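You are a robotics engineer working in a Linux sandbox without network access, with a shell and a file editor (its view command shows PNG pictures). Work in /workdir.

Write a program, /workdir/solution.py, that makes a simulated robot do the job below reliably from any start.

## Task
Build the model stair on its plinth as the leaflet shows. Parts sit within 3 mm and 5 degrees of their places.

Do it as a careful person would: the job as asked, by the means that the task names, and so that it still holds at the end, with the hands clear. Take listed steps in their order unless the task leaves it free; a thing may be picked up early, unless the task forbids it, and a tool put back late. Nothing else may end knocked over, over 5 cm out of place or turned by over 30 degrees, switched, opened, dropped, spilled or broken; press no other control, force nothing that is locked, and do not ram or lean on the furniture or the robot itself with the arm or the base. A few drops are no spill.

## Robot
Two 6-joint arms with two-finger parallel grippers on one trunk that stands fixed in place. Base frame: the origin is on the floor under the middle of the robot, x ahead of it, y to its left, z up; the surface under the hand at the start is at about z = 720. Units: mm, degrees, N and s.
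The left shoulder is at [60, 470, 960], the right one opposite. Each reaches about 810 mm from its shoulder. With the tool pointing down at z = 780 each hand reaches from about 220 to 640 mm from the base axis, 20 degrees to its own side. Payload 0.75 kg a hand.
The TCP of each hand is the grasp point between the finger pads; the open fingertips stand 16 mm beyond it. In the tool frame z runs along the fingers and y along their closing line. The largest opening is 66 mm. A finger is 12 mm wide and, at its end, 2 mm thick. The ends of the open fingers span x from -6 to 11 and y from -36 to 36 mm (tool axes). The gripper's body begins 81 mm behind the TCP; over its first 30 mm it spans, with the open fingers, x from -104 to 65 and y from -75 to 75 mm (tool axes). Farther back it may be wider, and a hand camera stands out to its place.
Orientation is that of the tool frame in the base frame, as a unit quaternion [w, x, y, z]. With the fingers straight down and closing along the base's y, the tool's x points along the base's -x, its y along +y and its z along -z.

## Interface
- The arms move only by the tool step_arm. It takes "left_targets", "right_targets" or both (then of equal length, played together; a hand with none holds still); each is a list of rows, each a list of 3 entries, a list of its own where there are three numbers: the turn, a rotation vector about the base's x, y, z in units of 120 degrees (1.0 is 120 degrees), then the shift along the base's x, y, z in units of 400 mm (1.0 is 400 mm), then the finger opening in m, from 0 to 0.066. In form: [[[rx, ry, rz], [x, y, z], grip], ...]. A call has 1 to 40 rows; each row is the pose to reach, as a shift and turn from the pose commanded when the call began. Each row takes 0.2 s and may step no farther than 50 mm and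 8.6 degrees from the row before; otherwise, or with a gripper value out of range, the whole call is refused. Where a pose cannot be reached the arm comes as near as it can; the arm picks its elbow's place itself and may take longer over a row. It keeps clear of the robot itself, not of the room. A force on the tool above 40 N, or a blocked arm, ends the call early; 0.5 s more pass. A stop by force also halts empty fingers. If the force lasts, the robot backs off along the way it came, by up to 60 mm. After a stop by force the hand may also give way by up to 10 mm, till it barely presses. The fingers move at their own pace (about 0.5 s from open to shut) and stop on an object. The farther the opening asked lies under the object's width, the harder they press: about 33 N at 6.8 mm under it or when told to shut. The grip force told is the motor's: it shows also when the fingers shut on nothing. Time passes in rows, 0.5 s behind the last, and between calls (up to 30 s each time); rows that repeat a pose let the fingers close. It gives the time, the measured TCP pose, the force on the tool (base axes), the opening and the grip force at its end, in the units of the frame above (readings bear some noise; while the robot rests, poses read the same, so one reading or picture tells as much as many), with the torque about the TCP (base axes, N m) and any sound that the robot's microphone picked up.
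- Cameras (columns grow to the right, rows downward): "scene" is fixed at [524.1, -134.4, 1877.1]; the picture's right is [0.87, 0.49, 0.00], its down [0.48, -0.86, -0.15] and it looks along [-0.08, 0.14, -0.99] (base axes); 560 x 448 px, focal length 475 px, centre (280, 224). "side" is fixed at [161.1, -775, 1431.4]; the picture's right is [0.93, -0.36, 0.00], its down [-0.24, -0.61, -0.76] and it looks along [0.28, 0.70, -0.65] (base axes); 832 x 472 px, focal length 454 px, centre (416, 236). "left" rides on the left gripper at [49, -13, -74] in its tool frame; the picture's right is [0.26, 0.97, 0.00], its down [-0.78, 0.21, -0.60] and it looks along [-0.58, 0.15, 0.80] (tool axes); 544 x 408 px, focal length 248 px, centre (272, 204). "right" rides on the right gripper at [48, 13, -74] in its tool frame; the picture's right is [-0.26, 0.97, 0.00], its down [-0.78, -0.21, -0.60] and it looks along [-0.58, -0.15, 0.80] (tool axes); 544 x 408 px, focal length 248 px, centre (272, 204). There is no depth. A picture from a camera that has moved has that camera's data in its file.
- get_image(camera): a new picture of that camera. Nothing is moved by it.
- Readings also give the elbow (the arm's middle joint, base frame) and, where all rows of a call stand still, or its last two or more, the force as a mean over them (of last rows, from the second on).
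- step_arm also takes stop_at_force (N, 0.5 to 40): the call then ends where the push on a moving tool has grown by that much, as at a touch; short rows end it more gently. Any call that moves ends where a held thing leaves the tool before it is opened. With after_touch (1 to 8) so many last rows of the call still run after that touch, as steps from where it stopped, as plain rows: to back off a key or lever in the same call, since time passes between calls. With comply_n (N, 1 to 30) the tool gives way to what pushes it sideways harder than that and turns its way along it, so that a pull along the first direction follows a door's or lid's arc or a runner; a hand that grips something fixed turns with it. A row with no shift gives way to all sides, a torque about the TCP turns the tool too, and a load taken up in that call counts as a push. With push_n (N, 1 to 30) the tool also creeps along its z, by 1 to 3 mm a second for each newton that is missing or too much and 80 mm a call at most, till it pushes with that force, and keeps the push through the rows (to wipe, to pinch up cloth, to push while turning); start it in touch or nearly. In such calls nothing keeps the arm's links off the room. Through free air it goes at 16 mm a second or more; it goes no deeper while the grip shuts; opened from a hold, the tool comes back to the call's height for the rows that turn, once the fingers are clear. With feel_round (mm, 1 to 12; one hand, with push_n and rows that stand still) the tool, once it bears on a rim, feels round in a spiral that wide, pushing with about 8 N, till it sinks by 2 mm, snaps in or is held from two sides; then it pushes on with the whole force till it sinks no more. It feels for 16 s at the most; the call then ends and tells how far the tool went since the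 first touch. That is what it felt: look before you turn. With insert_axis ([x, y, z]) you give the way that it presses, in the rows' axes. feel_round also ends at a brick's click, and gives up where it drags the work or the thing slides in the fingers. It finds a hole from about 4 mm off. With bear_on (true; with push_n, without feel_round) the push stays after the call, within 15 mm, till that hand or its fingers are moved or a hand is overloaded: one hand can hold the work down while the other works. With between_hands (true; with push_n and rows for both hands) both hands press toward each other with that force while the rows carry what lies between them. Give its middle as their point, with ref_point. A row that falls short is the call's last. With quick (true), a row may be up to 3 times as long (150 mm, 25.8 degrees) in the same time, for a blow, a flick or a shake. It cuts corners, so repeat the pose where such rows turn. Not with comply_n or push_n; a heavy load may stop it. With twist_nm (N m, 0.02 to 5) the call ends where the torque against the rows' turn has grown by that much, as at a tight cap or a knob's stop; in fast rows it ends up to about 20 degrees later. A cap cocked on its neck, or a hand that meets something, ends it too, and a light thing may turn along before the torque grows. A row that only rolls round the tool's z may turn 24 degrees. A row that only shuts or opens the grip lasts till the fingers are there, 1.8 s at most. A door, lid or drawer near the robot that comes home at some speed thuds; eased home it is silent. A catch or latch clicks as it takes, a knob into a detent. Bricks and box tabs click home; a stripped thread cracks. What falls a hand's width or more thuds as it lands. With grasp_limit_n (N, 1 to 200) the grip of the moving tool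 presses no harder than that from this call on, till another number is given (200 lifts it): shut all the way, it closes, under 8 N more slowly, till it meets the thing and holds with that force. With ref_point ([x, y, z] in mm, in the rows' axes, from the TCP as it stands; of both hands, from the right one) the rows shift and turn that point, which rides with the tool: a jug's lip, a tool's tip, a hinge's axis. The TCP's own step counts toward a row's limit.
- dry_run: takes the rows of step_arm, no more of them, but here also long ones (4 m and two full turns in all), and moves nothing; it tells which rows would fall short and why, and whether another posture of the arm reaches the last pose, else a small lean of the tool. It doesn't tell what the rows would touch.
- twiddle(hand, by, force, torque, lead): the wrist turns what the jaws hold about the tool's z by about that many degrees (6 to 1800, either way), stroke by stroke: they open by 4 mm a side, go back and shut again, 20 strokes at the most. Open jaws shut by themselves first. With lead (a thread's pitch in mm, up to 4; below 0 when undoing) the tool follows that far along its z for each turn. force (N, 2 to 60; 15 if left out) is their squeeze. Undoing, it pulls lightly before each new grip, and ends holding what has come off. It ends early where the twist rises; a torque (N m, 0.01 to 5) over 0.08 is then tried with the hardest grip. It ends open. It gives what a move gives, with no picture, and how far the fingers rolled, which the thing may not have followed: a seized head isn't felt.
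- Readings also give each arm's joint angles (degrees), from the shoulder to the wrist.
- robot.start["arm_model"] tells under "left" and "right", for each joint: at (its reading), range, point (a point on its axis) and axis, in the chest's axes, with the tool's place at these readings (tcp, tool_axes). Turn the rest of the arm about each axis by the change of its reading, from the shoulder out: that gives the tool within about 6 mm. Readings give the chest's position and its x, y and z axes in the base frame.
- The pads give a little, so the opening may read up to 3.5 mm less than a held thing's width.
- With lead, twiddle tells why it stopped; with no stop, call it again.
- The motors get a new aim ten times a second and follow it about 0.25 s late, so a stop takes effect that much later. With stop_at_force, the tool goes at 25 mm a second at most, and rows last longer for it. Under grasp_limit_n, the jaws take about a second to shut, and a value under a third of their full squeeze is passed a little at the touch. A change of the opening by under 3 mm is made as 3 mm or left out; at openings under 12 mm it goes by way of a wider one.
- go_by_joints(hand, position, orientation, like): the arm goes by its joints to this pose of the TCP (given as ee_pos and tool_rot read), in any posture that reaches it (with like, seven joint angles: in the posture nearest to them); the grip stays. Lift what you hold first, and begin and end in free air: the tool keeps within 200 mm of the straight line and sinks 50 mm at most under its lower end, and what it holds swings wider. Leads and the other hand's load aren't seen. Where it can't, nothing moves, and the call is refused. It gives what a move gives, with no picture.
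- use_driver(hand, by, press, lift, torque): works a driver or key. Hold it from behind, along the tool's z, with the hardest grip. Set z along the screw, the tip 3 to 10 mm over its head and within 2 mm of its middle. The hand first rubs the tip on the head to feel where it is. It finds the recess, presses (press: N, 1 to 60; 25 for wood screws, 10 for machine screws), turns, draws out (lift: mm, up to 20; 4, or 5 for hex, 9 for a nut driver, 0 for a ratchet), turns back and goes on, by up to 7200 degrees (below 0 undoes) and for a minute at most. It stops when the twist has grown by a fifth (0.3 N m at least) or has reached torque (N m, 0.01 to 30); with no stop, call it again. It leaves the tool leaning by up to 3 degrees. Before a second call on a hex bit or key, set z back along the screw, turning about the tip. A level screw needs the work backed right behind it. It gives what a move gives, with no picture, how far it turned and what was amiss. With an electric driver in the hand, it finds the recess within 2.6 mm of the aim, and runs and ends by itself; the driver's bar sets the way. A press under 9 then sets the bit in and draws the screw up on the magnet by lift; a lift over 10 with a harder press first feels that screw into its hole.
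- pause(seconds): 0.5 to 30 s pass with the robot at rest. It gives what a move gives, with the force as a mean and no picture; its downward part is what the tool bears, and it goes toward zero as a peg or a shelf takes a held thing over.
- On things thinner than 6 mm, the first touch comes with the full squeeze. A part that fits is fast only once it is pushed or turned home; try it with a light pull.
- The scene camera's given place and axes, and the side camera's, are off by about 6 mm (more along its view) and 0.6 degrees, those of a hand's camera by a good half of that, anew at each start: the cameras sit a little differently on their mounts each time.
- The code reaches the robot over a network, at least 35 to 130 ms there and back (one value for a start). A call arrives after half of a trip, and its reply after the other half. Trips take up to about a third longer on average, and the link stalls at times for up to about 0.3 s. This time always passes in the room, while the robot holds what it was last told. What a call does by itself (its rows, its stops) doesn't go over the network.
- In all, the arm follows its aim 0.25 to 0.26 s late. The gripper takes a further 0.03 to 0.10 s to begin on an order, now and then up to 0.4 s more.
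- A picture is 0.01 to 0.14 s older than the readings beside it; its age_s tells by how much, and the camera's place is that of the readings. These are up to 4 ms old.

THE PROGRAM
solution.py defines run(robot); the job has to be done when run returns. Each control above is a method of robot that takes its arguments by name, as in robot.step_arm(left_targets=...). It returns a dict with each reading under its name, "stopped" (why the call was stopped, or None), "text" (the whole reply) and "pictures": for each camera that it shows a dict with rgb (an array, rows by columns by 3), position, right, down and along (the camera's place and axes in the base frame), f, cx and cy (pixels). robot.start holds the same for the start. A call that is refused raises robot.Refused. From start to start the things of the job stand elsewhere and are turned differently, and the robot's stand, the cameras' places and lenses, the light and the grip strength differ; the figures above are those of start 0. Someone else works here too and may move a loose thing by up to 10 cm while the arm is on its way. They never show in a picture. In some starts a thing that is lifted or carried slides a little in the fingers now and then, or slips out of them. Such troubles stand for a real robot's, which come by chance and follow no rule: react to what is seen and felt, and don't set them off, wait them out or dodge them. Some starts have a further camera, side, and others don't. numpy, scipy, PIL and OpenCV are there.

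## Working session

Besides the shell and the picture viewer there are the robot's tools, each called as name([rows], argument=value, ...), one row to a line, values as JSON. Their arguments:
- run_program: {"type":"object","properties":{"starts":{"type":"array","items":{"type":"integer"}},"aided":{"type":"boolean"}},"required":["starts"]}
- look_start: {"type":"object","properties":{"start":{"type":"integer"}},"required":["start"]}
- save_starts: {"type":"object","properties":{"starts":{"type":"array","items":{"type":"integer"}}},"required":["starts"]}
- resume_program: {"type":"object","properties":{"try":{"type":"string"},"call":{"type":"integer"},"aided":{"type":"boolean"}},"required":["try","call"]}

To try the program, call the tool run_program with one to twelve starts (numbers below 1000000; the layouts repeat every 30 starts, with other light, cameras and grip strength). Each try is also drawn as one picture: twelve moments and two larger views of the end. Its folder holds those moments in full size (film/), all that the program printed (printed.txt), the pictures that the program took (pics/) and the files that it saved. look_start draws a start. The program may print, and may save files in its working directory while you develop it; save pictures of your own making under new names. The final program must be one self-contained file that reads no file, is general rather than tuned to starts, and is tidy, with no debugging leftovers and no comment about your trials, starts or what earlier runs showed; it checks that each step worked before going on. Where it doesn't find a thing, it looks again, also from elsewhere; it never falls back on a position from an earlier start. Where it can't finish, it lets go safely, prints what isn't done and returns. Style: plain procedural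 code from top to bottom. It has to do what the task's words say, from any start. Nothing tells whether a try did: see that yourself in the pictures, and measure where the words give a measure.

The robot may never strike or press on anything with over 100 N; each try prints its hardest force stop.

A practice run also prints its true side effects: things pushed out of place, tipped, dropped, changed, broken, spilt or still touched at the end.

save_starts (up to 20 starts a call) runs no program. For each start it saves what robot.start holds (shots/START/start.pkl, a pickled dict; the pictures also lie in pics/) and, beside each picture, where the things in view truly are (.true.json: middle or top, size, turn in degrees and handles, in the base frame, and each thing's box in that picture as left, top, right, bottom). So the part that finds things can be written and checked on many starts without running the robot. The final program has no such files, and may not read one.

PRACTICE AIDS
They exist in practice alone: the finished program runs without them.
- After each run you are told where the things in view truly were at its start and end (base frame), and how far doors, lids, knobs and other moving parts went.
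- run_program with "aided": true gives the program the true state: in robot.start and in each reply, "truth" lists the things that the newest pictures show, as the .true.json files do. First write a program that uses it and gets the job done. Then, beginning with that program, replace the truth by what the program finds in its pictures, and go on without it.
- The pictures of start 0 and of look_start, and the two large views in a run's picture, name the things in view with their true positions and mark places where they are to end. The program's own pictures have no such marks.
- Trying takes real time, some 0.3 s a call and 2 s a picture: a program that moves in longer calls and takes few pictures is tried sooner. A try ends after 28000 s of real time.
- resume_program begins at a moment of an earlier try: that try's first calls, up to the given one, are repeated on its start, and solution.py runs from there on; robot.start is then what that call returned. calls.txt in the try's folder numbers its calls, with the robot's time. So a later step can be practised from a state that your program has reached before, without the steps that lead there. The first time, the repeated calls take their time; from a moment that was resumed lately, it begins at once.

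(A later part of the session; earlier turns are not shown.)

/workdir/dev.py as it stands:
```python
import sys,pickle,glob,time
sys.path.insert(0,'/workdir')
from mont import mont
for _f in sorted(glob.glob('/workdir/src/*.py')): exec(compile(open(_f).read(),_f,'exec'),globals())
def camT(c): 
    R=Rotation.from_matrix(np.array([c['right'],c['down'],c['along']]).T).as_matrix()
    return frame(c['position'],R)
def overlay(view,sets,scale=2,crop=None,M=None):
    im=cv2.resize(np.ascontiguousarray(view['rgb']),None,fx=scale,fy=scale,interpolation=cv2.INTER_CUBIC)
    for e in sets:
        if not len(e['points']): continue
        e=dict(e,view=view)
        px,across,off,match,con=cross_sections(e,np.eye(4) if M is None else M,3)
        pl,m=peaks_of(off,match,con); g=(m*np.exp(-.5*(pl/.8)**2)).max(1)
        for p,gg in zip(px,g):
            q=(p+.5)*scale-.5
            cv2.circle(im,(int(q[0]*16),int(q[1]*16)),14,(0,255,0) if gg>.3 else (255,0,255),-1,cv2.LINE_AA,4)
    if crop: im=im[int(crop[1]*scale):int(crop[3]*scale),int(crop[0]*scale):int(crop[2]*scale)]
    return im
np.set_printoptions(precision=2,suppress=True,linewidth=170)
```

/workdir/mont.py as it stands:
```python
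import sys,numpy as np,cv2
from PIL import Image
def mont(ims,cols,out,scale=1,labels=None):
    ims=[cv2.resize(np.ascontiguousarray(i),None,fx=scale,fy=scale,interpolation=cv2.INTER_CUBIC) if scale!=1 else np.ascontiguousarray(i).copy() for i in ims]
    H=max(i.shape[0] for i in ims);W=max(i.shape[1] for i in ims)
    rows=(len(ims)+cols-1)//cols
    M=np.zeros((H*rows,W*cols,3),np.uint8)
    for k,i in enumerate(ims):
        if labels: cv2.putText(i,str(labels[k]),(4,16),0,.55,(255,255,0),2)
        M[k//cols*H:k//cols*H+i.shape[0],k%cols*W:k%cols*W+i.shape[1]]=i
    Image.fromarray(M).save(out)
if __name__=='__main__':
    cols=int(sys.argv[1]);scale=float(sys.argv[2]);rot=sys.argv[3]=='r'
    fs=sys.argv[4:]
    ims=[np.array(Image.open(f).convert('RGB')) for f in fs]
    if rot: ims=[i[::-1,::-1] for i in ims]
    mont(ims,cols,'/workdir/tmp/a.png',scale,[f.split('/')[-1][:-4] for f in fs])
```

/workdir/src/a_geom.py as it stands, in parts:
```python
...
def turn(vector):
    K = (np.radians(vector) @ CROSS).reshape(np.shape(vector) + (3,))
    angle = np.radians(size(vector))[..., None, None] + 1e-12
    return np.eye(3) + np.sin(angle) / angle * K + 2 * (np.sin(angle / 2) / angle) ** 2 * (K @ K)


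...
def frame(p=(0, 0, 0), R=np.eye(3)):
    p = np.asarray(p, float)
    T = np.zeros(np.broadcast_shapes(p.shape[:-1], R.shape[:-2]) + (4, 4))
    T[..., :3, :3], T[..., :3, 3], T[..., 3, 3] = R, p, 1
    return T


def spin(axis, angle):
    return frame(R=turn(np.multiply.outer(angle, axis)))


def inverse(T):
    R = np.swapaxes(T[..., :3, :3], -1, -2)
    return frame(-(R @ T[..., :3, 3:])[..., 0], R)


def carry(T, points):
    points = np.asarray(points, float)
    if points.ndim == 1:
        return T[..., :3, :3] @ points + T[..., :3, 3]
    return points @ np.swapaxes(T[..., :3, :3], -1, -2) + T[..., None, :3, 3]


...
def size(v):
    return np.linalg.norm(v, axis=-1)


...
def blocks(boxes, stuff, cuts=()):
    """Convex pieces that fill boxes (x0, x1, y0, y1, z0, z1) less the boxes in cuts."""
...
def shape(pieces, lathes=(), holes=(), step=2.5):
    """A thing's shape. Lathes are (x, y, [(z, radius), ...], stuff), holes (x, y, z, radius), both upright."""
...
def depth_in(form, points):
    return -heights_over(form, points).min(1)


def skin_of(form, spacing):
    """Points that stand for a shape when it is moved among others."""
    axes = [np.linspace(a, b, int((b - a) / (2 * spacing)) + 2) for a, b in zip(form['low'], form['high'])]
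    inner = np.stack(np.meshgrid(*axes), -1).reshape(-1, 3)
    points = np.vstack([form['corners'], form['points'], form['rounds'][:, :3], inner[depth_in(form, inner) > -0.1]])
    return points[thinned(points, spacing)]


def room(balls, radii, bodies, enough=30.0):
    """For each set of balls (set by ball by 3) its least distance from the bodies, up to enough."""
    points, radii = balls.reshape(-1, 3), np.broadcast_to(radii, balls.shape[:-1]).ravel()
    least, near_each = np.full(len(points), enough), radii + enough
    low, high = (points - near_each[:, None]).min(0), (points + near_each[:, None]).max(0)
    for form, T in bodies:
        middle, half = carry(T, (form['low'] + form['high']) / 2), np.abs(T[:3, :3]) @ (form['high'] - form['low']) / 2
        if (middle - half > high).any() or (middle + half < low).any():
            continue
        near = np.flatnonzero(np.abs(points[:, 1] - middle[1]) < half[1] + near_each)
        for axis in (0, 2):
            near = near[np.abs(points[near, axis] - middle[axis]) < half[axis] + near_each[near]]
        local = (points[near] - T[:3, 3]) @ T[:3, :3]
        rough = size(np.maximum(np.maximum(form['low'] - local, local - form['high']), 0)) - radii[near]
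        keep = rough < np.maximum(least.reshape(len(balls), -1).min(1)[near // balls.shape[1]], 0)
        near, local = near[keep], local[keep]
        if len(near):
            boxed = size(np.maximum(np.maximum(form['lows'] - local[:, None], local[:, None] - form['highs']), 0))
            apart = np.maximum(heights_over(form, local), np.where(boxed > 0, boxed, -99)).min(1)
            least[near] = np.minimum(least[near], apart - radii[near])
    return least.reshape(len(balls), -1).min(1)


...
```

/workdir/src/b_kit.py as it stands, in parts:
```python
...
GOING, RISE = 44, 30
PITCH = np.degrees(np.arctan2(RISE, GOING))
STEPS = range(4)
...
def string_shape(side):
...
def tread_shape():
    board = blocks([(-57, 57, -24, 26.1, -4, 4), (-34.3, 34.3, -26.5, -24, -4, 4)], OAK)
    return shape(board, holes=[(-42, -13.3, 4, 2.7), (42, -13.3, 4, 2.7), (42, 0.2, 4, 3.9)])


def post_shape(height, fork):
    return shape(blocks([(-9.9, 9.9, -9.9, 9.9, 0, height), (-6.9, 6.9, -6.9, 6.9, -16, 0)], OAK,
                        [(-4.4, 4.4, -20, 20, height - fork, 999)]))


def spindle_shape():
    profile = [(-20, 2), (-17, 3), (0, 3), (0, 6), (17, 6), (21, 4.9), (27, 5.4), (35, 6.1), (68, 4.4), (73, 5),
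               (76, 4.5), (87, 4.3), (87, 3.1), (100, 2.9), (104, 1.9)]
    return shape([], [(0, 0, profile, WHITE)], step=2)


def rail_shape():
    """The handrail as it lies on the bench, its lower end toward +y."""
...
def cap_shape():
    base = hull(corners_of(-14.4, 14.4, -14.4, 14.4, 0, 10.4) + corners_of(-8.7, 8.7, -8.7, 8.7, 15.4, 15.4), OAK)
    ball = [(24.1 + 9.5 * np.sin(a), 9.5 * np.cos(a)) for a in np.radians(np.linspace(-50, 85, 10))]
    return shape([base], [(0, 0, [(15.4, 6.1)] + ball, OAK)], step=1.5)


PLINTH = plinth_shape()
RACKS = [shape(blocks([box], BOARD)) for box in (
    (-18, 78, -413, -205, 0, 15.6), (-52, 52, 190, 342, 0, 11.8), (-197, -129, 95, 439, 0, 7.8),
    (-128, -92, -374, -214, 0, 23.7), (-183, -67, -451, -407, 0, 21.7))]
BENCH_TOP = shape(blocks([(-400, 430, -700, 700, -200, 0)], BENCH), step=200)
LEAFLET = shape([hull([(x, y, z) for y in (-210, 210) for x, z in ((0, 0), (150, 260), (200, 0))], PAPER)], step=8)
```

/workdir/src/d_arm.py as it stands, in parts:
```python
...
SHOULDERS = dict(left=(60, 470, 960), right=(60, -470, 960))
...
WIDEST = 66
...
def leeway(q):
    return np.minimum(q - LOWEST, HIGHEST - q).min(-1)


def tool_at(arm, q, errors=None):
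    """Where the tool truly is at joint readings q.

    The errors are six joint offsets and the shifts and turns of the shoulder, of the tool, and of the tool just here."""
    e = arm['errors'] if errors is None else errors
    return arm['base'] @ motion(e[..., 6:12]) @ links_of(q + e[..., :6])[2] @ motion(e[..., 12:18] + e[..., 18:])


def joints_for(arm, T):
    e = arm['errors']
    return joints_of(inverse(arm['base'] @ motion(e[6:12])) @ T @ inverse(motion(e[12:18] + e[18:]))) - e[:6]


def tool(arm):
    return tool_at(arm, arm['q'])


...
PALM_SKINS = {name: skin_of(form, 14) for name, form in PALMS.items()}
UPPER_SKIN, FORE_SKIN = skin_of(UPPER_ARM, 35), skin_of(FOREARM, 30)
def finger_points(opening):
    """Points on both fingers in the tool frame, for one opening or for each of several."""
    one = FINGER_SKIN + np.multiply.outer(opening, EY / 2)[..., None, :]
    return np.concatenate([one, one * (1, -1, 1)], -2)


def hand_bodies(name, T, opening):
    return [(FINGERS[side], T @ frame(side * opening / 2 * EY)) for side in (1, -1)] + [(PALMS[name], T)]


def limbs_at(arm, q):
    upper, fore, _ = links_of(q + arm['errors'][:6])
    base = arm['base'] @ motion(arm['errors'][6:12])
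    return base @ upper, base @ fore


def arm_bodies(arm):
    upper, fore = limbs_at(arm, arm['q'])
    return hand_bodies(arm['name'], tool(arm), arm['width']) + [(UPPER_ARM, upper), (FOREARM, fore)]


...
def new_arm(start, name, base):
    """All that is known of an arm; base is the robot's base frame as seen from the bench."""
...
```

View /workdir/tmp/a.png

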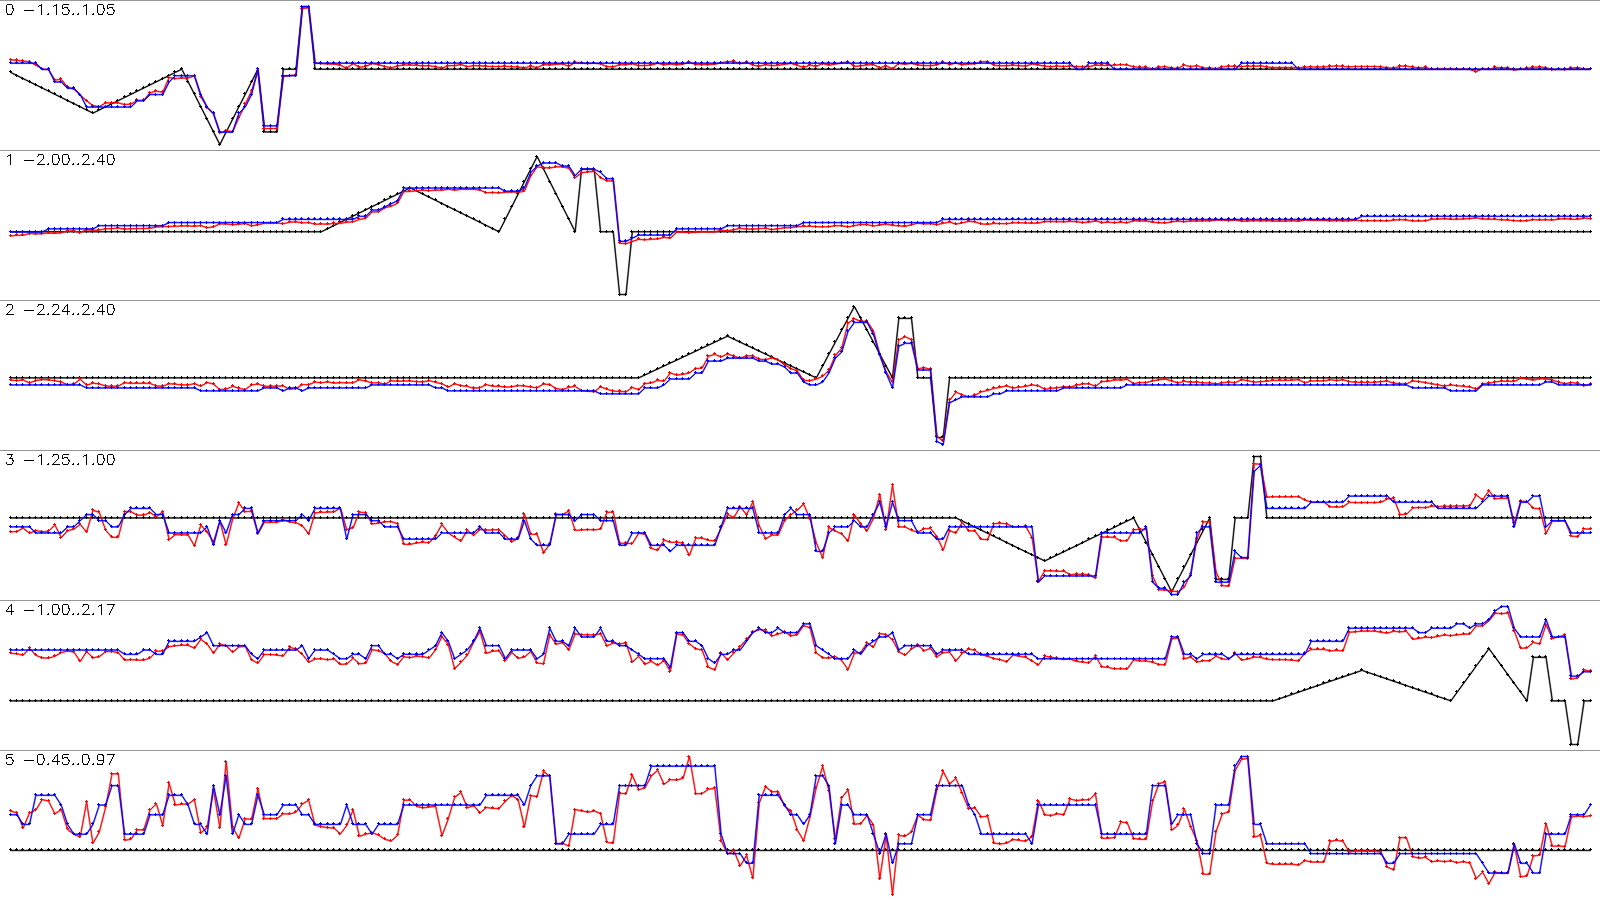

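```bash
cd /workdir; cat >> src/b_kit.py <<'E'
PAD = 3.4


def kind_of(form, stuff, pinches, turns, rests, ways, feet):
    """A kind of part with all the grasps on it.

    A pinch is (point, closing axis, width, how far the fingertips pass the point, cost); turns are those about z that
    leave the part the same, rests the turns in which it can lie. A way is (cost, poses) and leads into the part's place;
    its last but one pose is just short of touching. Feet are the points that have to meet the stair."""
    grasps, facts = [], []
    for point, closing, width, beyond, cost in pinches:
        across = frame(point, np.array([np.roll(closing, -1), closing, -np.roll(closing, 1)]).T)
        for roll in (0, 180):
            ring = across @ spin(EY, np.arange(0, 360, 15)) @ spin(EZ, roll) @ frame((-PAD, 0, beyond - 16))
            hand = np.vstack([finger_points(width + 3)] + list(PALM_SKINS.values()))
            ring = ring[room(carry(ring, hand), 0, [(form, np.eye(4))]) > 0.5]
            buried = np.linspace((PAD, 0, -12), (PAD, 0, -40), 8)
            for T in ring:
                grasps.append(T)
                facts.append((width, cost + 0.4 * (depth_in(form, carry(T, buried)) > 0).sum()))
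    turns = spin(EZ, np.arange(turns) * 360 / turns)
    widths, costs = np.tile(np.transpose(facts), len(turns))
    return dict(form=form, stuff=stuff, skin=skin_of(form, 7), grasps=(turns[:, None] @ grasps).reshape(-1, 4, 4),
                widths=widths, costs=costs, families=len(grasps), turns=turns, feet=np.array(feet, float),
                rests=[frame(R=turn(rest)) for rest in rests], ways=ways, middle=(form['low'] + form['high']) / 2)


def way_down(*offsets):
    """Poses at (y, z) from a part's place, and that place."""
    return [frame((0, y, z)) for y, z in offsets + ((0, 0),)]


def string_kind(side):
    spots = [(70, 20), (50, 20), (25, 50), (5, 50), (-15, 80), (-34, 80), (-56, 110), (-74, 110), (-20, 60), (-58, 90),
             (-74, 60), (-74, 14), (-25, 14), (25, 14)]
    pinches = [((0, y, z), EX, 14.2, 4, abs(y + 21) / 35) for y, z in spots] + [((0, -66, 116), EY, 44, 4, 1.5)]
    tipped = [frame((0, 88, 0)) @ pose @ spin(EX, -4) @ frame((0, -88, 0)) for pose in way_down((8, 40), (0, 14))]
    return kind_of(string_shape(side), WHITE, pinches, 1, [(0, 0, 0), (0, 90, 0), (0, -90, 0), (90, 0, 0)],
                   [(0, way_down((12, 40), (1, 14))), (4, tipped)], [(0, 88, 0), (0, -88, 0)])


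def riser_kind():
    pinches = [((x, 0, z), EY, 5.6, 4, abs(x) / 30) for x in (-28, -14, 0, 14, 28) for z in (8, -8)]
    pinches += [((x, 0, 0), EZ, 30, 1.2, 1) for x in (-30, 0, 30)]
    return kind_of(shape(blocks([(-39.5, 39.5, -2.8, 2.8, -15, 15)], WHITE), step=2), WHITE, pinches, 2,
                   [(0, 0, 0), (90, 0, 0)], [(0, way_down((4, 50), (0, 33)))], [(-39.5, 0, -15), (39.5, 0, -15)])


def tread_kind():
    pinches = [((x, 1, 0), EY, 50.1, 0, 1) for x in (-54.6, -53.5, -52.4, -51, 51, 52.4, 53.5, 54.6)]
    pinches += [((x, -0.2, 0), EY, 52.6, 2.3, 0) for x in (-22, 0, 22)]
    pinches += [((x, y, 0), EZ, 8, 4, 1.5) for x, y in ((-48, 8), (48, 8), (0, 18), (0, -18))]
    return kind_of(tread_shape(), OAK, pinches, 1, [(0, 0, 0), (0, 180, 0)], [(0, way_down((12, 36), (4, 14), (0, 10)))],
                   [(-42, -13.3, -4), (42, -13.3, -4)])


def post_kind(height, fork):
    pinches = [((0, 0, z), axis, 19.8, 5, abs(z - 60) / 60) for z in (14, 40, 65, height - fork - 12) for axis in (EX, EY)]
    pinches += [((0, 0, height - 16), EX, 19.8, 5, 1)]
    return kind_of(post_shape(height, fork), OAK, pinches, 2, [(0, 0, 0), (90, 0, 0), (0, 90, 0)],
                   [(0, way_down((0, 42), (0, 19)))], [(0, 0, -16), (0, 0, 0)])


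def spindle_kind():
    pinches = [((0, 0, z), EY, width, 4, abs(z - 35) / 80) for z, width in ((9, 12), (36, 12), (58, 10), (78, 9.5))]
    return kind_of(spindle_shape(), WHITE, pinches, 18, [(90, 0, 0)], [(0, way_down((0, 45), (0, 23)))],
                   [(0, 0, -20), (0, 0, 0)])


def rail_kind():
    pinches = [((0, y, z), axis, width, 4, abs(y) / 50) for y in np.arange(-3, 4) * 27 - 5
               for z, axis, width in ((7, EX, 15.8), (8.5, EZ, 17))]
    ways = [(0, [spin(EX, PITCH) @ pose @ spin(EX, -PITCH) for pose in way_down((0, 70), (0, 46))])]
    return kind_of(rail_shape(), OAK, pinches, 1, [(0, 0, 0), (0, 90, 0), (0, -90, 0), (0, 180, 0)], ways,
                   [(0, 120, 0), (0, -120, 0)])


def cap_kind():
    pinches = [((x, 0, 5.2), EY, 28.8, 3, abs(x) / 20) for x in (-8, 0, 8)]
    pinches += [((0, 0, 24.1), EY, 19, 4, 2)]
    return kind_of(cap_shape(), OAK, pinches, 4, [(0, 0, 0), (105, 0, 0)], [(0, way_down((0, 32), (0, 11)))],
                   [(10, 10, 0), (-10, -10, 0)])


def parts_list():
    """The parts in the leaflet's order: each with its place, and with its place in a rack unless it lies loose."""
    riser, tread, spindle, cap = riser_kind(), tread_kind(), spindle_kind(), cap_kind()
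    rows = [('plain string', string_kind(-1), (-42, 0, 12), (0, -309, 6)),
            ('bored string', string_kind(1), (42, 0, 12), (60, -309, 6))]
    rows += [(f'riser {k + 1}', riser, (0, 81.9 - GOING * k, 29 + RISE * k), (0, 209 + 38 * k, 19)) for k in STEPS]
    rows += [(f'tread {k + 1}', tread, (0, 68.1 - GOING * k, 48 + RISE * k), None) for k in STEPS]
    rows += [('short post', post_kind(140, 42), (42, 109, 22), (-158, -429, 22)),
             ('tall post', post_kind(156, 33), (42, -105, 142), (-92, -429, 22))]
    rows += [(f'spindle {k + 1}', spindle, (42, 68.3 - GOING * k, 52 + RISE * k), (-110, -234 - 40 * k, 24)) for k in STEPS]
    rows += [('handrail', rail_kind(), (42, 2, 184.3), None), ('lower cap', cap, (42, 109, 158), None),
             ('upper cap', cap, (42, -105, 294), None)]
    return [dict(name=name, kind=kind, place=frame(place) @ spin(EX, -PITCH * (name == 'handrail')), holder=None,
                 T=None if rack is None else frame(rack), racked=rack is not None, done=False)
            for name, kind, place, rack in rows]
E
git init -q . 2>/dev/null; mv src/d_arm.py src/b_arm.py; mv src/b_kit.py src/c_kit.py; mv src/c_see.py src/d_see.py
cat > src/e_plan.py <<'E'
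# ---------------------------------------------------------------- planning

PARK = np.array([0, -45, 130, 0, 80, 0.0])
LEVERS = np.array([11, 11, 9, 3.5, 4.5, 2.5])
STAND = shape(blocks([(-400, 187, -650, 650, 700, 835)] + [(-20, 140, y - 80, y + 80, 835, 900) for y in (-470, 470)],
                     BLACK), step=200)
BACK_OFF = (12, 28, 50)


def pose_of(world, part):
    return part['T'] if part['holder'] is None else tool(world['arms'][part['holder']]) @ part['T']


def other_arm(world, arm):
    return world['arms']['left' if arm['name'] == 'right' else 'right']


def things(world, but=None):
    """The bodies in the room other than the arms, what they hold, and the part but."""
    loose = [part for part in world['parts'] if part is not but and part['holder'] is None and part['T'] is not None]
    return world['fixed'] + world['furniture'] + [(part['kind']['form'], part['T']) for part in loose]


def laden_bodies(world, arm):
    return arm_bodies(arm) + ([(arm['held']['kind']['form'], pose_of(world, arm['held']))] if arm['held'] else [])


def room_at(arm, q, opening, bodies, load=None, enough=30.0):
    """How far the arm keeps from bodies at each of the joint angles q; load is points in the tool frame."""
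    T, (upper, fore) = tool_at(arm, q), limbs_at(arm, q)
    groups = [(carry(T, finger_points(opening)), 0), (carry(T, PALM_SKINS[arm['name']]), 5), (carry(fore, FORE_SKIN), 10),
              (carry(upper, UPPER_SKIN[UPPER_SKIN[:, 2] > 120]), 10)] + ([] if load is None else [(carry(T, load), 0)])
    return np.min([room(points, radius, bodies, enough) for points, radius in groups], 0)


def load_of(arm):
    return carry(arm['held']['T'], arm['held']['kind']['skin']) if arm['held'] else None


def route(world, arm, goal):
    """Joint angles that lead to goal clear of all things, or None."""
    bodies, load = things(world) + laden_bodies(world, other_arm(world, arm)), load_of(arm)
    ends = np.array([arm['q'], goal])
    spots, tight = tool_at(arm, ends), room_at(arm, ends, arm['width'], bodies, load)
    nodes = [ends] + [joints_for(arm, frame(up * EZ) @ spots @ frame(-back * EZ))
                      for up, back in ((35, 0), (0, 45), (80, 0), (50, 50), (150, 30), (0, 120), (230, 60))]
    chance = np.random.default_rng(len(bodies))
    mixed = ends[0] + chance.uniform(-0.1, 1.1, (150, 6)) * (ends[1] - ends[0])
    nodes = np.vstack(nodes + [mixed + chance.normal((0, -22, 0, 0, 0, 0), (12, 16, 20, 20, 18, 20), (150, 6)), PARK])
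    nodes = nodes[(leeway(nodes) > 0) | (np.arange(len(nodes)) < 2)]

    def clear(q):
        far = size(tool_at(arm, q)[:, None, :3, 3] - spots[:, :3, 3])
        return room_at(arm, q, arm['width'], bodies, load) > np.minimum((tight - 1.5 + 0.22 * far).min(1), 22)

    lengths, checked = size((nodes[:, None] - nodes) * LEVERS) + 60, set()
    for attempt in range(250):
        before, way = dijkstra(lengths, indices=0, return_predecessors=True)[1], [1]
        while way[0] > 0:
            way.insert(0, before[way[0]])
        if way[0] < 0:
            return None
        for a, b in zip(way, way[1:]):
            if (a, b) not in checked:
                line = np.linspace(nodes[a], nodes[b], int(lengths[a, b] / 16) + 2)[1:]
                if not (clear(line[::-4]).all() and clear(line).all()):
                    lengths[a, b] = lengths[b, a] = np.inf
                    break
                checked.add((a, b))
        else:
            return nodes[way[1:]]
        if attempt == 0:
            lengths[2 + np.flatnonzero(~clear(nodes[2:]))] = np.inf


def opening_for(width, slack):
    return np.clip(width + slack, 14, WIDEST)


def stance_costs(world, arm, part, grasps, widths, poses, slack):
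    """For each grasp, the cost of holding the part through poses and of coming and going with open fingers at the last."""
    bodies, held = things(world, part), poses[-1] @ grasps
    frames = [held] + [held @ frame(-back * EZ) for back in BACK_OFF[::-1]] + [pose @ grasps for pose in poses[:-1]]
    q = joints_for(arm, np.array(frames))
    free = leeway(q).min(0)
    live = np.flatnonzero((free > 0) & (np.abs(q - q[0]).max((0, 2)) < 45))
    least = np.full(len(grasps), 8.0)
    for k in range(len(q)):
        if len(live):
            opening = opening_for(widths[live], slack) if k <= len(BACK_OFF) else widths[live] + 2
            least[live] = np.minimum(least[live], room_at(arm, q[k, live], opening, bodies, enough=8.0))
            live = live[least[live] > 0.8]
    upward = (held @ arm['mount'])[:, 2, 2]
    costs = np.full(len(grasps), np.inf)
    costs[live] = (4 / least - 0.5 + np.maximum(10 - free, 0) / 6 + 2 * np.maximum(upward + 0.55, 0))[live]
    return costs


def way_out(world, part):
    """Poses through which a part is lifted from where it stands, the highest first."""
    rises = np.array([70, 50, 35, 25])
    free = room(carry(frame(np.outer(rises, EZ)) @ part['T'], part['kind']['skin']), 0, things(world, part), 14)
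    top = rises[np.flatnonzero(free >= free.max() - 1)[-1]]
    return [frame(rise * EZ) @ part['T'] for rise in (top, 12, 0)]


def by_family(kind, costs):
    """For each grasp the least cost among those that the part's symmetry makes the same, and which of them has it."""
    table = costs.reshape(-1, kind['families'])
    best = table.argmin(0) * kind['families'] + np.arange(kind['families'])
    return np.tile(table.min(0), len(table)), np.tile(best, len(table))


def place_costs(world, arm, part, grasps, widths):
    """For each grasp the cost of setting the part into its place, and the way that is best for it."""
    table = [extra + stance_costs(world, arm, part, grasps, widths, [part['place'] @ pose for pose in poses], 7)
             for extra, poses in part['kind']['ways']]
    return np.min(table, 0), np.argmin(table, 0)


def partners(giver, taker, kind, grasp, width, choices):
    """The cost of taking the part by each of the chosen grasps out of a hand that holds it by grasp."""
    takes, opening = kind['grasps'][choices], opening_for(kind['widths'][choices], 12)
    least, live = np.full(len(choices), 14.0), np.arange(len(choices))
    for come, go in ((0, 0), (20, 0), (50, 0), (0, 20), (0, 50)):
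        if len(live):
            T, hand = takes[live] @ frame(-come * EZ), hand_bodies(giver['name'], grasp @ frame(-go * EZ), width)
            hand += hand_bodies(giver['name'], grasp @ frame(-go * EZ), opening_for(width, 10))[:2]
            for points, radius in ((finger_points(opening[live]), 0), (finger_points(kind['widths'][choices][live]), 0),
                                   (PALM_SKINS[taker['name']], 8)):
                least[live] = np.minimum(least[live], room(carry(T, points), radius, hand, 14))
            live = live[least[live] > 3]
    return np.where(least > 3, 14 / np.maximum(least, 3) - 1, np.inf)


def meeting(world, giver, taker, part, grasp, take):
    """A pose of the part, low over the bench, at which one hand can pass it to the other; or None."""
    chance, count = np.random.default_rng(0), 6000
    spots = carry(world['base'], chance.uniform((270, -120, 820), (480, 120, 1080), (count, 3)))
    poses = frame(spots, Rotation.from_quat(chance.normal(size=(count, 4))).as_matrix())
    poses = poses @ frame(-(grasp[:3, 3] + take[:3, 3]) / 2)
    q = np.array([joints_for(arm, poses @ T @ frame(-back * EZ)) for arm, T in ((giver, grasp), (taker, take))
                  for back in (0, BACK_OFF[-1])])
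    free = leeway(q).min(0) - 2 * np.maximum(np.abs(q[::2] - q[1::2]).max((0, 2)) - 25, 0)
    costs = np.maximum(20 - free, 0) / 6 + spots[:, 2] / 60 + size((q[0] - giver['q']) * LEVERS) / 600
    costs += 2 * np.maximum((poses @ take @ taker['mount'])[:, 2, 2] + 0.4, 0)
    best = [k for k in np.argsort(costs) if free[k] > 3][:60]
    if not best:
        return None
    bodies, skin = things(world, part), carry(inverse(grasp), part['kind']['skin'])
    least = np.min([room_at(arm, q[k, best], WIDEST, bodies, skin if k == 0 else None)
                    for k, arm in enumerate((giver, giver, taker, taker))], 0)
    for k in np.array(best)[least > 25]:
        limbs = arm_bodies(dict(giver, q=q[0, k]))[3:]
        if room_at(taker, q[2:, k], WIDEST, limbs).min() > 15 and room_at(
                giver, q[:2, k], WIDEST, arm_bodies(dict(taker, q=q[2, k]))[3:]).min() > 15:
            return poses[k]


def plan(world, part):
    """The cheapest chain of holds that takes a part to its place, or None.

    A hold is (arm, grasp, width, the part's pose as it is taken); a part that is in a hand already begins with that."""
    kind, arms, starts = part['kind'], list(world['arms'].values()), []
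    grasps, widths = kind['grasps'], kind['widths']
    ends = {arm['name']: by_family(kind, place_costs(world, arm, part, grasps, widths)[0])[0] for arm in arms}
    if part['holder']:
        arm, grasp = world['arms'][part['holder']], inverse(part['T'])
        end = place_costs(world, arm, part, kind['turns'] @ grasp, np.full(len(kind['turns']), part['width']))[0].min()
        starts.append((0, end, [(arm, grasp, part['width'], None)]))
    for arm in () if part['holder'] else arms:
        costs = stance_costs(world, arm, part, grasps, widths, way_out(world, part), 12) + kind['costs']
        for k in set(by_family(kind, costs)[1]):
            starts.append((costs[k], ends[arm['name']][k] + kind['costs'][k], [(arm, grasps[k], widths[k], part['T'])]))
    starts = sorted((start for start in starts if start[0] < np.inf), key=lambda start: start[0])
    bound, chain = min([(cost + end, holds) for cost, end, holds in starts] + [(np.inf, None)], key=lambda s: s[0])
    for passes in (1, 2):
        onward, finished = [], []
        for cost, _, holds in [start for start in starts if start[0] + PASS_COST < bound][:16]:
            giver, grasp, width, _ = holds[-1]
            taker = other_arm(world, giver)
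            totals = ends[taker['name']] + 2 * kind['costs'] + cost + PASS_COST
            choices = np.argsort(totals)[:250]
            choices = choices[totals[choices] < bound]
            if len(choices):
                totals = totals[choices] + partners(giver, taker, kind, grasp, width, choices)
                finished += [(totals[k], holds, choices[k]) for k in np.argsort(totals)[:8] if totals[k] < bound]
        for total, holds, k in sorted(finished, key=lambda entry: entry[0])[:25]:
            taker = other_arm(world, holds[-1][0])
            pose = meeting(world, holds[-1][0], taker, part, holds[-1][1], grasps[k])
            if pose is not None:
                return holds + [(taker, grasps[k], widths[k], pose)]
        if chain is not None and bound < np.inf or passes == 2:
            return chain if bound < np.inf else None
        for cost, _, holds in starts[:5]:
            giver, grasp, width, _ = holds[-1]
            taker, choices = other_arm(world, giver), np.random.default_rng(len(onward)).permutation(len(grasps))[:200]
            totals = cost + PASS_COST + kind['costs'][choices] + partners(giver, taker, kind, grasp, width, choices)
            for k in [k for k in np.argsort(totals)[:8] if totals[k] < np.inf]:
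                pose = meeting(world, giver, taker, part, grasp, grasps[choices[k]])
                if pose is not None:
                    onward.append((totals[k], np.inf, holds + [(taker, grasps[choices[k]], widths[choices[k]], pose)]))
        starts = sorted(onward, key=lambda start: start[0])


PASS_COST = 5
E
cat > tmp/off.py <<'E'
import sys;sys.path.insert(0,'/workdir')
from dev import *
import json
DXY={}
for ks,d in (((0,1,9,26),(0,0)),((2,11,13,28),(-50,-100)),((3,),(100,-50)),((4,10),(50,-100)),((5,15),(-50,-150)),((6,19,21,24,29),(-50,50)),((7,),(0,-150)),((8,12,25),(50,-50)),((14,18),(50,0)),((16,23),(0,-100)),((17,),(-50,0)),((20,27),(-50,-50)),((22,),(0,-50))):
    for k in ks: DXY[k]=d
PARTS=parts_list()
def truth(k):
    d={}
    for f in glob.glob(f'shots/{k}/pics/*.true.json'):
        for t in json.load(open(f))['things']: d[(t['name'],tuple(t['centre']))]=t
    return list(d.values())
def world_of(k):
    s=pickle.load(open(f'shots/{k}/start.pkl','rb'));dx,dy=DXY[k]
    base=frame((-515-dx,-49-dy,-720))
    w=dict(base=base,arms={n:new_arm(s,n,base) for n in SHOULDERS},parts=[dict(p) for p in PARTS],fixed=[(f,np.eye(4)) for f in [PLINTH]+RACKS],furniture=[(BENCH_TOP,np.eye(4)),(STAND,base),(LEAFLET,frame((160,220,0)))])
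    for a in w['arms'].values(): a['q']=PARK.copy()
    tr=truth(k)
    T=lambda t,z:base@frame(np.r_[t['centre'][:2],z])@spin(EZ,t['yaw']+90)
    for p,t in zip(w['parts'][6:10],sorted([t for t in tr if t['name']=='tread'],key=lambda t:t['centre'][1])): p['T']=T(t,732)
    for i,p in enumerate(w['parts'][6:10]):
        if p['T'] is None: p['T']=frame((-163,141+83*i,12))
    r=[t for t in tr if t['name']=='handrail'];w['parts'][16]['T']=T(r[0],720) if r else frame((-160,-60,0))
    w['parts'][17]['T']=frame((-212,-254,0))@spin(EZ,22);w['parts'][18]['T']=frame((-235,-469,0))
    return w
def desc(g): return 'at %s dir %s cl %s'%(carry(g,[PAD,0,13]).round(0),g[:3,2].round(1),g[:3,1].round(0))
if __name__=='__main__':
  print([(p['name'],len(p['kind']['grasps'])) for p in PARTS])
  for k in map(int,sys.argv[1:]):
    w=world_of(k);print('== start',k,DXY[k])
    for p in w['parts']:
        t=time.time();c=plan(w,p)
        if c is None: print(p['name'],'NONE %.1fs'%(time.time()-t))
        else:
            a,g,wd,_=c[-1];pc,way=place_costs(w,a,p,p['kind']['turns']@g,np.full(len(p['kind']['turns']),wd))
            print(p['name'],'%.1fs'%(time.time()-t),' -> '.join(h[0]['name'][0]+' '+desc(h[1]) for h in c),'end %.1f way %d'%(pc.min(),way[pc.argmin()]))
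        p['T']=p['place']
E
time OMP_NUM_THREADS=1 python3 tmp/off.py 0 3
```

```text
[('plain string', 463), ('bored string', 463), ('riser 1', 1248), ('riser 2', 1248), ('riser 3', 1248), ('riser 4', 1248), ('tread 1', 650), ('tread 2', 650), ('tread 3', 650), ('tread 4', 650), ('short post', 808), ('tall post', 780), ('spindle 1', 3384), ('spindle 2', 3384), ('spindle 3', 3384), ('spindle 4', 3384), ('handrail', 504), ('lower cap', 680), ('upper cap', 680)]
== start 0 (0, 0)
plain string 1.3s r at [  0. -66. 115.] dir [ 0.5  0.  -0.9] cl [0. 1. 0.] end 0.6 way 0
bored string 1.1s r at [  0. -34.  79.] dir [ 0.   0.3 -1. ] cl [1. 0. 0.] -> l at [  0. -21.  60.] dir [ 0.  -0.9 -0.5] cl [1. 0. 0.] end 1.3 way 0
riser 1 0.8s l at [0. 0. 7.] dir [ 0.3  0.  -1. ] cl [0. 1. 0.] end 0.0 way 0
riser 2 0.7s l at [0. 0. 7.] dir [ 0.3  0.  -1. ] cl [0. 1. 0.] end 0.0 way 0
riser 3 0.6s l at [0. 0. 7.] dir [ 0.3  0.  -1. ] cl [0. 1. 0.] end 0.4 way 0
riser 4 0.5s l at [15.  0.  7.] dir [ 0.7  0.  -0.7] cl [-0.  1. -0.] end 0.4 way 0
tread 1 0.4s l at [-22.  -0.   1.] dir [ 0.  0. -1.] cl [0. 1. 0.] end 0.5 way 0
tread 2 0.3s l at [-52.   1.   3.] dir [ 0.  0. -1.] cl [0. 1. 0.] end 0.0 way 0
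tread 3 0.5s l at [55.  1.  3.] dir [-0.3  0.  -1. ] cl [ 0. -1. -0.] -> r at [-57.   1.   2.] dir [ 0.7  0.  -0.7] cl [0. 1. 0.] end 0.0 way 0
tread 4 0.5s l at [56.  1.  3.] dir [-0.5  0.  -0.9] cl [ 0. -1. -0.] -> r at [21. -0.  0.] dir [ 0.9  0.  -0.5] cl [ 0. -1.  0.] end 1.6 way 0
short post 2.4s r at [ 0. -1. 84.] dir [ 0.  -0.3 -1. ] cl [1. 0. 0.] -> l at [ 0.  2. 39.] dir [ 0.   0.9 -0.5] cl [-1. -0. -0.] end 0.0 way 0
tall post 0.2s r at [ 0.  2. 64.] dir [ 0.   1.  -0.3] cl [-1. -0. -0.] end 0.0 way 0
spindle 1 1.8s l at [ 1. -1. 77.] dir [ 0.7 -0.6 -0.5] cl [1. 1. 0.] end 0.0 way 0
spindle 2 1.3s r at [ 1. -1. 77.] dir [ 0.7 -0.6 -0.5] cl [1. 1. 0.] end 1.6 way 0
spindle 3 1.0s r at [ 1.  0. 57.] dir [ 0.7  0.  -0.7] cl [0. 1. 0.] end 0.0 way 0
spindle 4 0.9s r at [ 1.  0. 35.] dir [ 0.7  0.  -0.7] cl [0. 1. 0.] end 0.0 way 0
handrail 0.2s l at [ 0. 22.  6.] dir [ 0. -0. -1.] cl [1. 0. 0.] end 0.6 way 0
lower cap 2.0s r at [-0.  1. 23.] dir [-0.   0.7 -0.7] cl [-1. -0. -0.] -> l at [0. 8. 5.] dir [-0.  -0.9 -0.5] cl [ 1.  0. -0.] end 0.7 way 0
upper cap 0.1s r at [ 0.  1. 23.] dir [ 0.   0.7 -0.7] cl [-1.  0.  0.] end 1.0 way 0
== start 3 (100, -50)
plain string 0.1s r at [  0. -66. 115.] dir [ 0.5  0.  -0.9] cl [0. 1. 0.] end 0.0 way 0
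bored string NONE 2.4s
riser 1 0.2s l at [15.  0.  7.] dir [ 0.7  0.  -0.7] cl [ 0. -1.  0.] end 2.6 way 0
riser 2 NONE 2.7s
riser 3 NONE 2.7s
riser 4 NONE 3.1s
tread 1 0.2s l at [-54.   1.   3.] dir [ 0.5  0.  -0.9] cl [ 0. -1.  0.] end 1.2 way 0
tread 2 3.3s l at [-22.  -0.   1.] dir [ 0.3  0.  -1. ] cl [ 0. -1.  0.] -> r at [22. -0. -1.] dir [-0.3  0.   1. ] cl [0. 1. 0.] -> l at [-57.   1.   2.] dir [ 0.9  0.  -0.5] cl [0. 1. 0.] end 0.6 way 0
tread 3 0.3s l at [55.  1.  3.] dir [-0.3  0.  -1. ] cl [ 0. -1. -0.] -> r at [-57.   1.   2.] dir [ 0.7  0.  -0.7] cl [0. 1. 0.] end 0.1 way 0
tread 4 0.5s l at [55.  1.  3.] dir [-0.3  0.  -1. ] cl [ 0. -1. -0.] -> r at [-23.  -0.   0.] dir [ 0.9  0.  -0.5] cl [ 0. -1.  0.] end 1.6 way 0
short post 0.6s r at [ 0.  2. 39.] dir [ 0.   0.9 -0.5] cl [-1. -0. -0.] -> l at [-1. -0. 85.] dir [-0.7 -0.  -0.7] cl [-0.  1.  0.] end 1.4 way 0
tall post 0.2s r at [ 1.  0. 64.] dir [ 0.7  0.  -0.7] cl [0. 1. 0.] end 0.3 way 0
spindle 1 2.7s r at [ 1.  0. 35.] dir [ 0.9  0.  -0.5] cl [0. 1. 0.] -> l at [-1.  0. 78.] dir [-0.9  0.3 -0.3] cl [-0. -1.  0.] end 0.0 way 0
spindle 2 2.3s r at [ 1.  0. 35.] dir [ 0.9  0.  -0.5] cl [0. 1. 0.] -> l at [-1. -0. 77.] dir [-0.8 -0.3 -0.5] cl [ 0. -1.  0.] end 0.2 way 0
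spindle 3 0.6s r at [ 1.  0. 57.] dir [ 0.9  0.  -0.5] cl [0. 1. 0.] end 0.4 way 0
spindle 4 0.6s r at [ 0.  1. 35.] dir [ 0.4  0.7 -0.5] cl [-1.  1.  0.] end 0.3 way 0
handrail NONE 0.1s
lower cap 0.8s r at [-0. -1. 23.] dir [-0.  -0.7 -0.7] cl [ 1.  0. -0.] -> l at [ 0. -8.  5.] dir [-0.   0.9 -0.5] cl [-1. -0. -0.] end 0.2 way 0
upper cap 0.1s r at [ 0. -1. 24.] dir [ 0.  -0.9 -0.5] cl [-1. -0.  0.] end 1.3 way 0
real	0m43.010s
user	0m41.541s
sys	0m1.407s
```

```bash
cd /workdir; sed -i 's/least, near_each = np.full(len(points), enough), radii + enough/least, near_each = np.full(len(points), float(enough)), radii + enough/' src/a_geom.py; cat > tmp/t.py <<'E'
import sys;sys.path.insert(0,'/workdir/tmp')
from off import *
w=world_of(0);p=w['parts'][0];c=plan(w,p);a,g,wd,_=c[0]
T=p['place']@g;print(T,wd)
pts=carry(T,finger_points(51.));print(pts[np.argsort(pts[:,2])[:8]])
print(room(pts[None],0,w['fixed'][:1]),depth_in(PLINTH,pts).max())
print(PLINTH['lows'],PLINTH['highs'])
E
OMP_NUM_THREADS=1 python3 tmp/t.py
```

```text
[[  0.87   0.     0.5  -50.94]
 [  0.     1.     0.   -66.  ]
 [  0.5    0.    -0.87 136.69]
 [  0.     0.     0.     1.  ]] 44.0
[[-44.33 -40.5  122.04]
 [-44.33 -91.5  122.04]
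 [-45.39 -93.98 122.92]
 [-45.39 -38.02 122.92]
 [-47.5  -95.15 124.7 ]
 [-47.5  -36.85 124.7 ]
 [-47.68 -91.92 124.85]
 [-47.68 -40.08 124.85]]
[-2.92] 2.9166666666666714
[[ -72.   -157.      0.  ]
 [ -72.   -157.      5.  ]
 [ -72.    116.15    5.  ]
 [ -72.    101.85    5.  ]
 [  49.15  101.85    5.  ]
 [ -72.   -157.     12.  ]
 [ -72.     88.3    12.  ]
 [ -72.    116.15   12.  ]
 [ -72.    101.85   12.  ]
 [  49.15  101.85   12.  ]
 [ -72.    -88.1    12.  ]
 [ -34.85  -88.1    12.  ]
 [ -34.85  -88.1    14.  ]
 [ -34.85   85.3    14.  ]
 [  49.15  -88.1    12.  ]
 [ -49.3  -144.2    21.8 ]
 [ -49.3   -91.1    21.8 ]
 [  34.6   -91.1    21.8 ]
 [ -57.   -148.    134.2 ]
 [ -57.    -97.85  134.2 ]
 [ -57.   -112.15  134.2 ]
 [  49.15 -112.15  134.2 ]
 [ -57.    -91.1   134.2 ]
 [  35.    -91.1   134.2 ]] [[  72.    138.      5.  ]
 [  72.    101.85   12.  ]
 [  72.    138.     12.  ]
 [  34.85  116.15   12.  ]
 [  72.    116.15   12.  ]
 [  72.    -88.1    21.8 ]
 [  72.    101.85   21.8 ]
 [  72.    138.     21.8 ]
 [  34.85  116.15   21.8 ]
 [  72.    116.15   21.8 ]
 [ -49.15   88.3    21.8 ]
 [  34.85   88.3    14.  ]
 [  34.85   78.7    21.8 ]
 [  34.85   88.3    21.8 ]
 [  72.     88.3    21.8 ]
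 [  49.3   -91.1   134.2 ]
 [ -34.6   -88.1   134.2 ]
 [  49.3   -88.1   134.2 ]
 [  57.   -112.15  141.8 ]
 [  57.    -91.1   141.8 ]
 [  34.85  -97.85  141.8 ]
 [  57.    -97.85  141.8 ]
 [ -35.    -88.5   141.8 ]
 [  57.    -88.5   141.8 ]]
```

```bash
cd /workdir; cat > tmp/t.py <<'E'
import sys;sys.path.insert(0,'/workdir/tmp')
from off import *
w=world_of(0);p=w['parts'][0];c=plan(w,p);a,g,wd,_=c[0]
T=p['place']@g;q=joints_for(a,T[None]);print(q,gap(tool_at(a,q[0]),T))
print(room_at(a,q,np.array([51.]),things(w,p),enough=8.))
print(place_costs(w,a,p,g[None],np.array([44.])))
for e,poses in p['kind']['ways']: print(e,[x[:3,3] for x in poses],stance_costs(w,a,p,g[None],np.array([44.]),[p['place']@x for x in poses],7))
E
OMP_NUM_THREADS=1 python3 tmp/t.py
```

```text
Traceback (most recent call last):
  File "/workdir/tmp/t.py", line 4, in <module>
    T=p['place']@g;q=joints_for(a,T[None]);print(q,gap(tool_at(a,q[0]),T))
                                                   ~~~^^^^^^^^^^^^^^^^^^^
  File "/workdir/src/a_geom.py", line 58, in gap
    return np.concatenate([carry(M, pivot) - pivot, turn_of(M)], -1)
                                                    ~~~~~~~^^^
  File "/workdir/src/a_geom.py", line 22, in turn_of
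    return np.degrees(Rotation.from_matrix(R.reshape(-1, 3, 3)).as_rotvec()).reshape(R.shape[:-1])
                      ~~~~~~~~~~~~~~~~~~~~^^^^^^^^^^^^^^^^^^^^^
  File "scipy/spatial/transform/_rotation.pyx", line 1143, in scipy.spatial.transform._rotation.Rotation.from_matrix
ValueError: Non-positive determinant (left-handed or null coordinate frame) in rotation matrix 0: [[-0.3   0.58 -0.75]
 [ 0.58  0.74  0.34]
 [-0.75  0.34  0.57]].
```

```bash
cd /workdir; sed -i 's/closing, -np.roll(closing, 1)\]/closing, np.roll(closing, 1)]/' src/c_kit.py; time OMP_NUM_THREADS=1 python3 tmp/off.py 0 3
```

```text
[('plain string', 463), ('bored string', 463), ('riser 1', 1248), ('riser 2', 1248), ('riser 3', 1248), ('riser 4', 1248), ('tread 1', 650), ('tread 2', 650), ('tread 3', 650), ('tread 4', 650), ('short post', 808), ('tall post', 780), ('spindle 1', 3384), ('spindle 2', 3384), ('spindle 3', 3384), ('spindle 4', 3384), ('handrail', 504), ('lower cap', 680), ('upper cap', 680)]
== start 0 (0, 0)
plain string 1.2s r at [  0. -55. 109.] dir [ 0.   0.5 -0.9] cl [-1.  0.  0.] end 0.4 way 0
bored string 0.9s r at [  0. -14.  79.] dir [ 0.   0.5 -0.9] cl [1. 0. 0.] -> l at [ 0.  4. 49.] dir [ 0.  -0.7 -0.7] cl [-1.  0. -0.] end 0.7 way 0
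riser 1 0.7s l at [0. 0. 7.] dir [ 0.3  0.  -1. ] cl [0. 1. 0.] end 0.0 way 0
riser 2 0.8s l at [0. 0. 7.] dir [ 0.3  0.  -1. ] cl [0. 1. 0.] end 0.0 way 0
riser 3 0.5s l at [-0.  0.  7.] dir [-0.3  0.  -1. ] cl [0. 1. 0.] end 0.5 way 0
riser 4 0.5s l at [1. 0. 7.] dir [ 0.7  0.  -0.7] cl [0. 1. 0.] end 1.1 way 0
tread 1 4.1s l at [-55.   1.   3.] dir [ 0.3  0.  -1. ] cl [0. 1. 0.] -> r at [23. -0.  0.] dir [-0.9  0.  -0.5] cl [-0. -1.  0.] -> l at [-57.   1.   2.] dir [ 0.7  0.  -0.7] cl [-0. -1. -0.] end 1.6 way 0
tread 2 4.5s l at [-55.   1.   3.] dir [-0.  0. -1.] cl [0. 1. 0.] -> r at [-0. -0. -1.] dir [0.5 0.  0.9] cl [ 0. -1. -0.] -> l at [-57.   1.   1.] dir [ 0.9  0.  -0.5] cl [-0. -1. -0.] end 0.9 way 0
tread 3 0.6s l at [55.  1.  3.] dir [-0.5  0.  -0.9] cl [0. 1. 0.] -> r at [-57.   1.   1.] dir [ 0.9  0.  -0.5] cl [-0. -1. -0.] end 0.9 way 0
tread 4 NONE 4.3s
short post 2.4s r at [ 0.  2. 39.] dir [ 0.   0.9 -0.5] cl [1. 0. 0.] -> l at [ 0. -1. 85.] dir [ 0.  -0.7 -0.7] cl [-1. -0.  0.] end 0.0 way 0
tall post 0.2s r at [ 0.  1. 64.] dir [ 0.   0.7 -0.7] cl [1. 0. 0.] end 0.0 way 0
spindle 1 1.6s l at [ 1. -1. 78.] dir [ 0.7 -0.6 -0.5] cl [-1. -1.  0.] end 0.0 way 0
spindle 2 1.2s r at [ 0. -1. 78.] dir [ 0.4 -0.7 -0.5] cl [-1. -0.  0.] end 0.6 way 0
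spindle 3 1.0s r at [ 0. -1. 58.] dir [ 0.4 -0.7 -0.5] cl [-1. -0.  0.] end 0.0 way 0
spindle 4 0.9s r at [ 0.  1. 36.] dir [ 0.4  0.7 -0.5] cl [ 1. -0. -0.] end 0.0 way 0
handrail 0.2s l at [ 0. -5.  6.] dir [ 0.  -0.3 -1. ] cl [-1.  0. -0.] end 0.0 way 0
lower cap 2.2s r at [ 0.  0. 23.] dir [ 0.   0.5 -0.9] cl [ 1. -0. -0.] -> l at [0. 0. 5.] dir [1. 0. 0.] cl [ 0. -1.  0.] end 0.0 way 0
upper cap 0.2s r at [-0. -1. 23.] dir [-0.  -0.7 -0.7] cl [-1.  0.  0.] end 0.5 way 0
== start 3 (100, -50)
plain string 0.2s r at [  0. -55. 109.] dir [ 0.   0.7 -0.7] cl [1. 0. 0.] end 4.8 way 1
bored string NONE 2.4s
riser 1 0.2s l at [1. 0. 7.] dir [ 0.7  0.  -0.7] cl [0. 1. 0.] end 2.3 way 0
riser 2 NONE 2.7s
riser 3 NONE 2.8s
riser 4 NONE 2.9s
tread 1 0.1s l at [-57.   1.   2.] dir [ 0.7  0.  -0.7] cl [0. 1. 0.] end 2.3 way 0
tread 2 0.1s l at [-57.   1.   2.] dir [ 0.7  0.  -0.7] cl [0. 1. 0.] end 2.8 way 0
tread 3 2.8s l at [-55.   1.   3.] dir [-0.  0. -1.] cl [0. 1. 0.] -> r at [-0. -0. -1.] dir [0.5 0.  0.9] cl [ 0. -1. -0.] -> l at [-57.   1.   1.] dir [ 0.9  0.  -0.5] cl [-0. -1. -0.] end 2.4 way 0
tread 4 NONE 2.6s
short post 0.5s r at [ 0.  2. 39.] dir [ 0.   0.9 -0.5] cl [1. 0. 0.] -> l at [ 1.  0. 85.] dir [ 0.7  0.  -0.7] cl [-0.  1.  0.] end 1.4 way 0
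tall post 0.1s r at [ 1.  0. 64.] dir [ 0.7  0.  -0.7] cl [ 0. -1.  0.] end 0.3 way 0
spindle 1 2.0s r at [ 1.  0. 36.] dir [ 0.9  0.  -0.5] cl [-0. -1. -0.] -> l at [-1. -0. 78.] dir [-0.9 -0.  -0.5] cl [-0.  1. -0.] end 0.9 way 0
spindle 2 2.1s r at [ 1.  0. 36.] dir [ 0.9  0.  -0.5] cl [-0. -1. -0.] -> l at [-1. -0. 78.] dir [-0.9 -0.  -0.5] cl [-0.  1. -0.] end 0.2 way 0
spindle 3 0.5s r at [ 0. -1. 58.] dir [ 0.4 -0.7 -0.5] cl [-1. -0.  0.] end 0.1 way 0
spindle 4 0.5s r at [ 1.  0. 36.] dir [ 0.9  0.  -0.5] cl [-0. -1. -0.] end 0.3 way 0
handrail NONE 0.0s
lower cap 1.6s r at [-0.  0. 23.] dir [-0.  0. -1.] cl [0. 1. 0.] -> l at [0. 0. 5.] dir [-0.   1.  -0.3] cl [1. 0. 0.] end 0.0 way 0
upper cap 0.1s r at [ 0. -1. 24.] dir [ 0.  -0.9 -0.5] cl [1. 0. 0.] end 1.3 way 0
real	0m55.131s
user	0m53.644s
sys	0m1.350s
```

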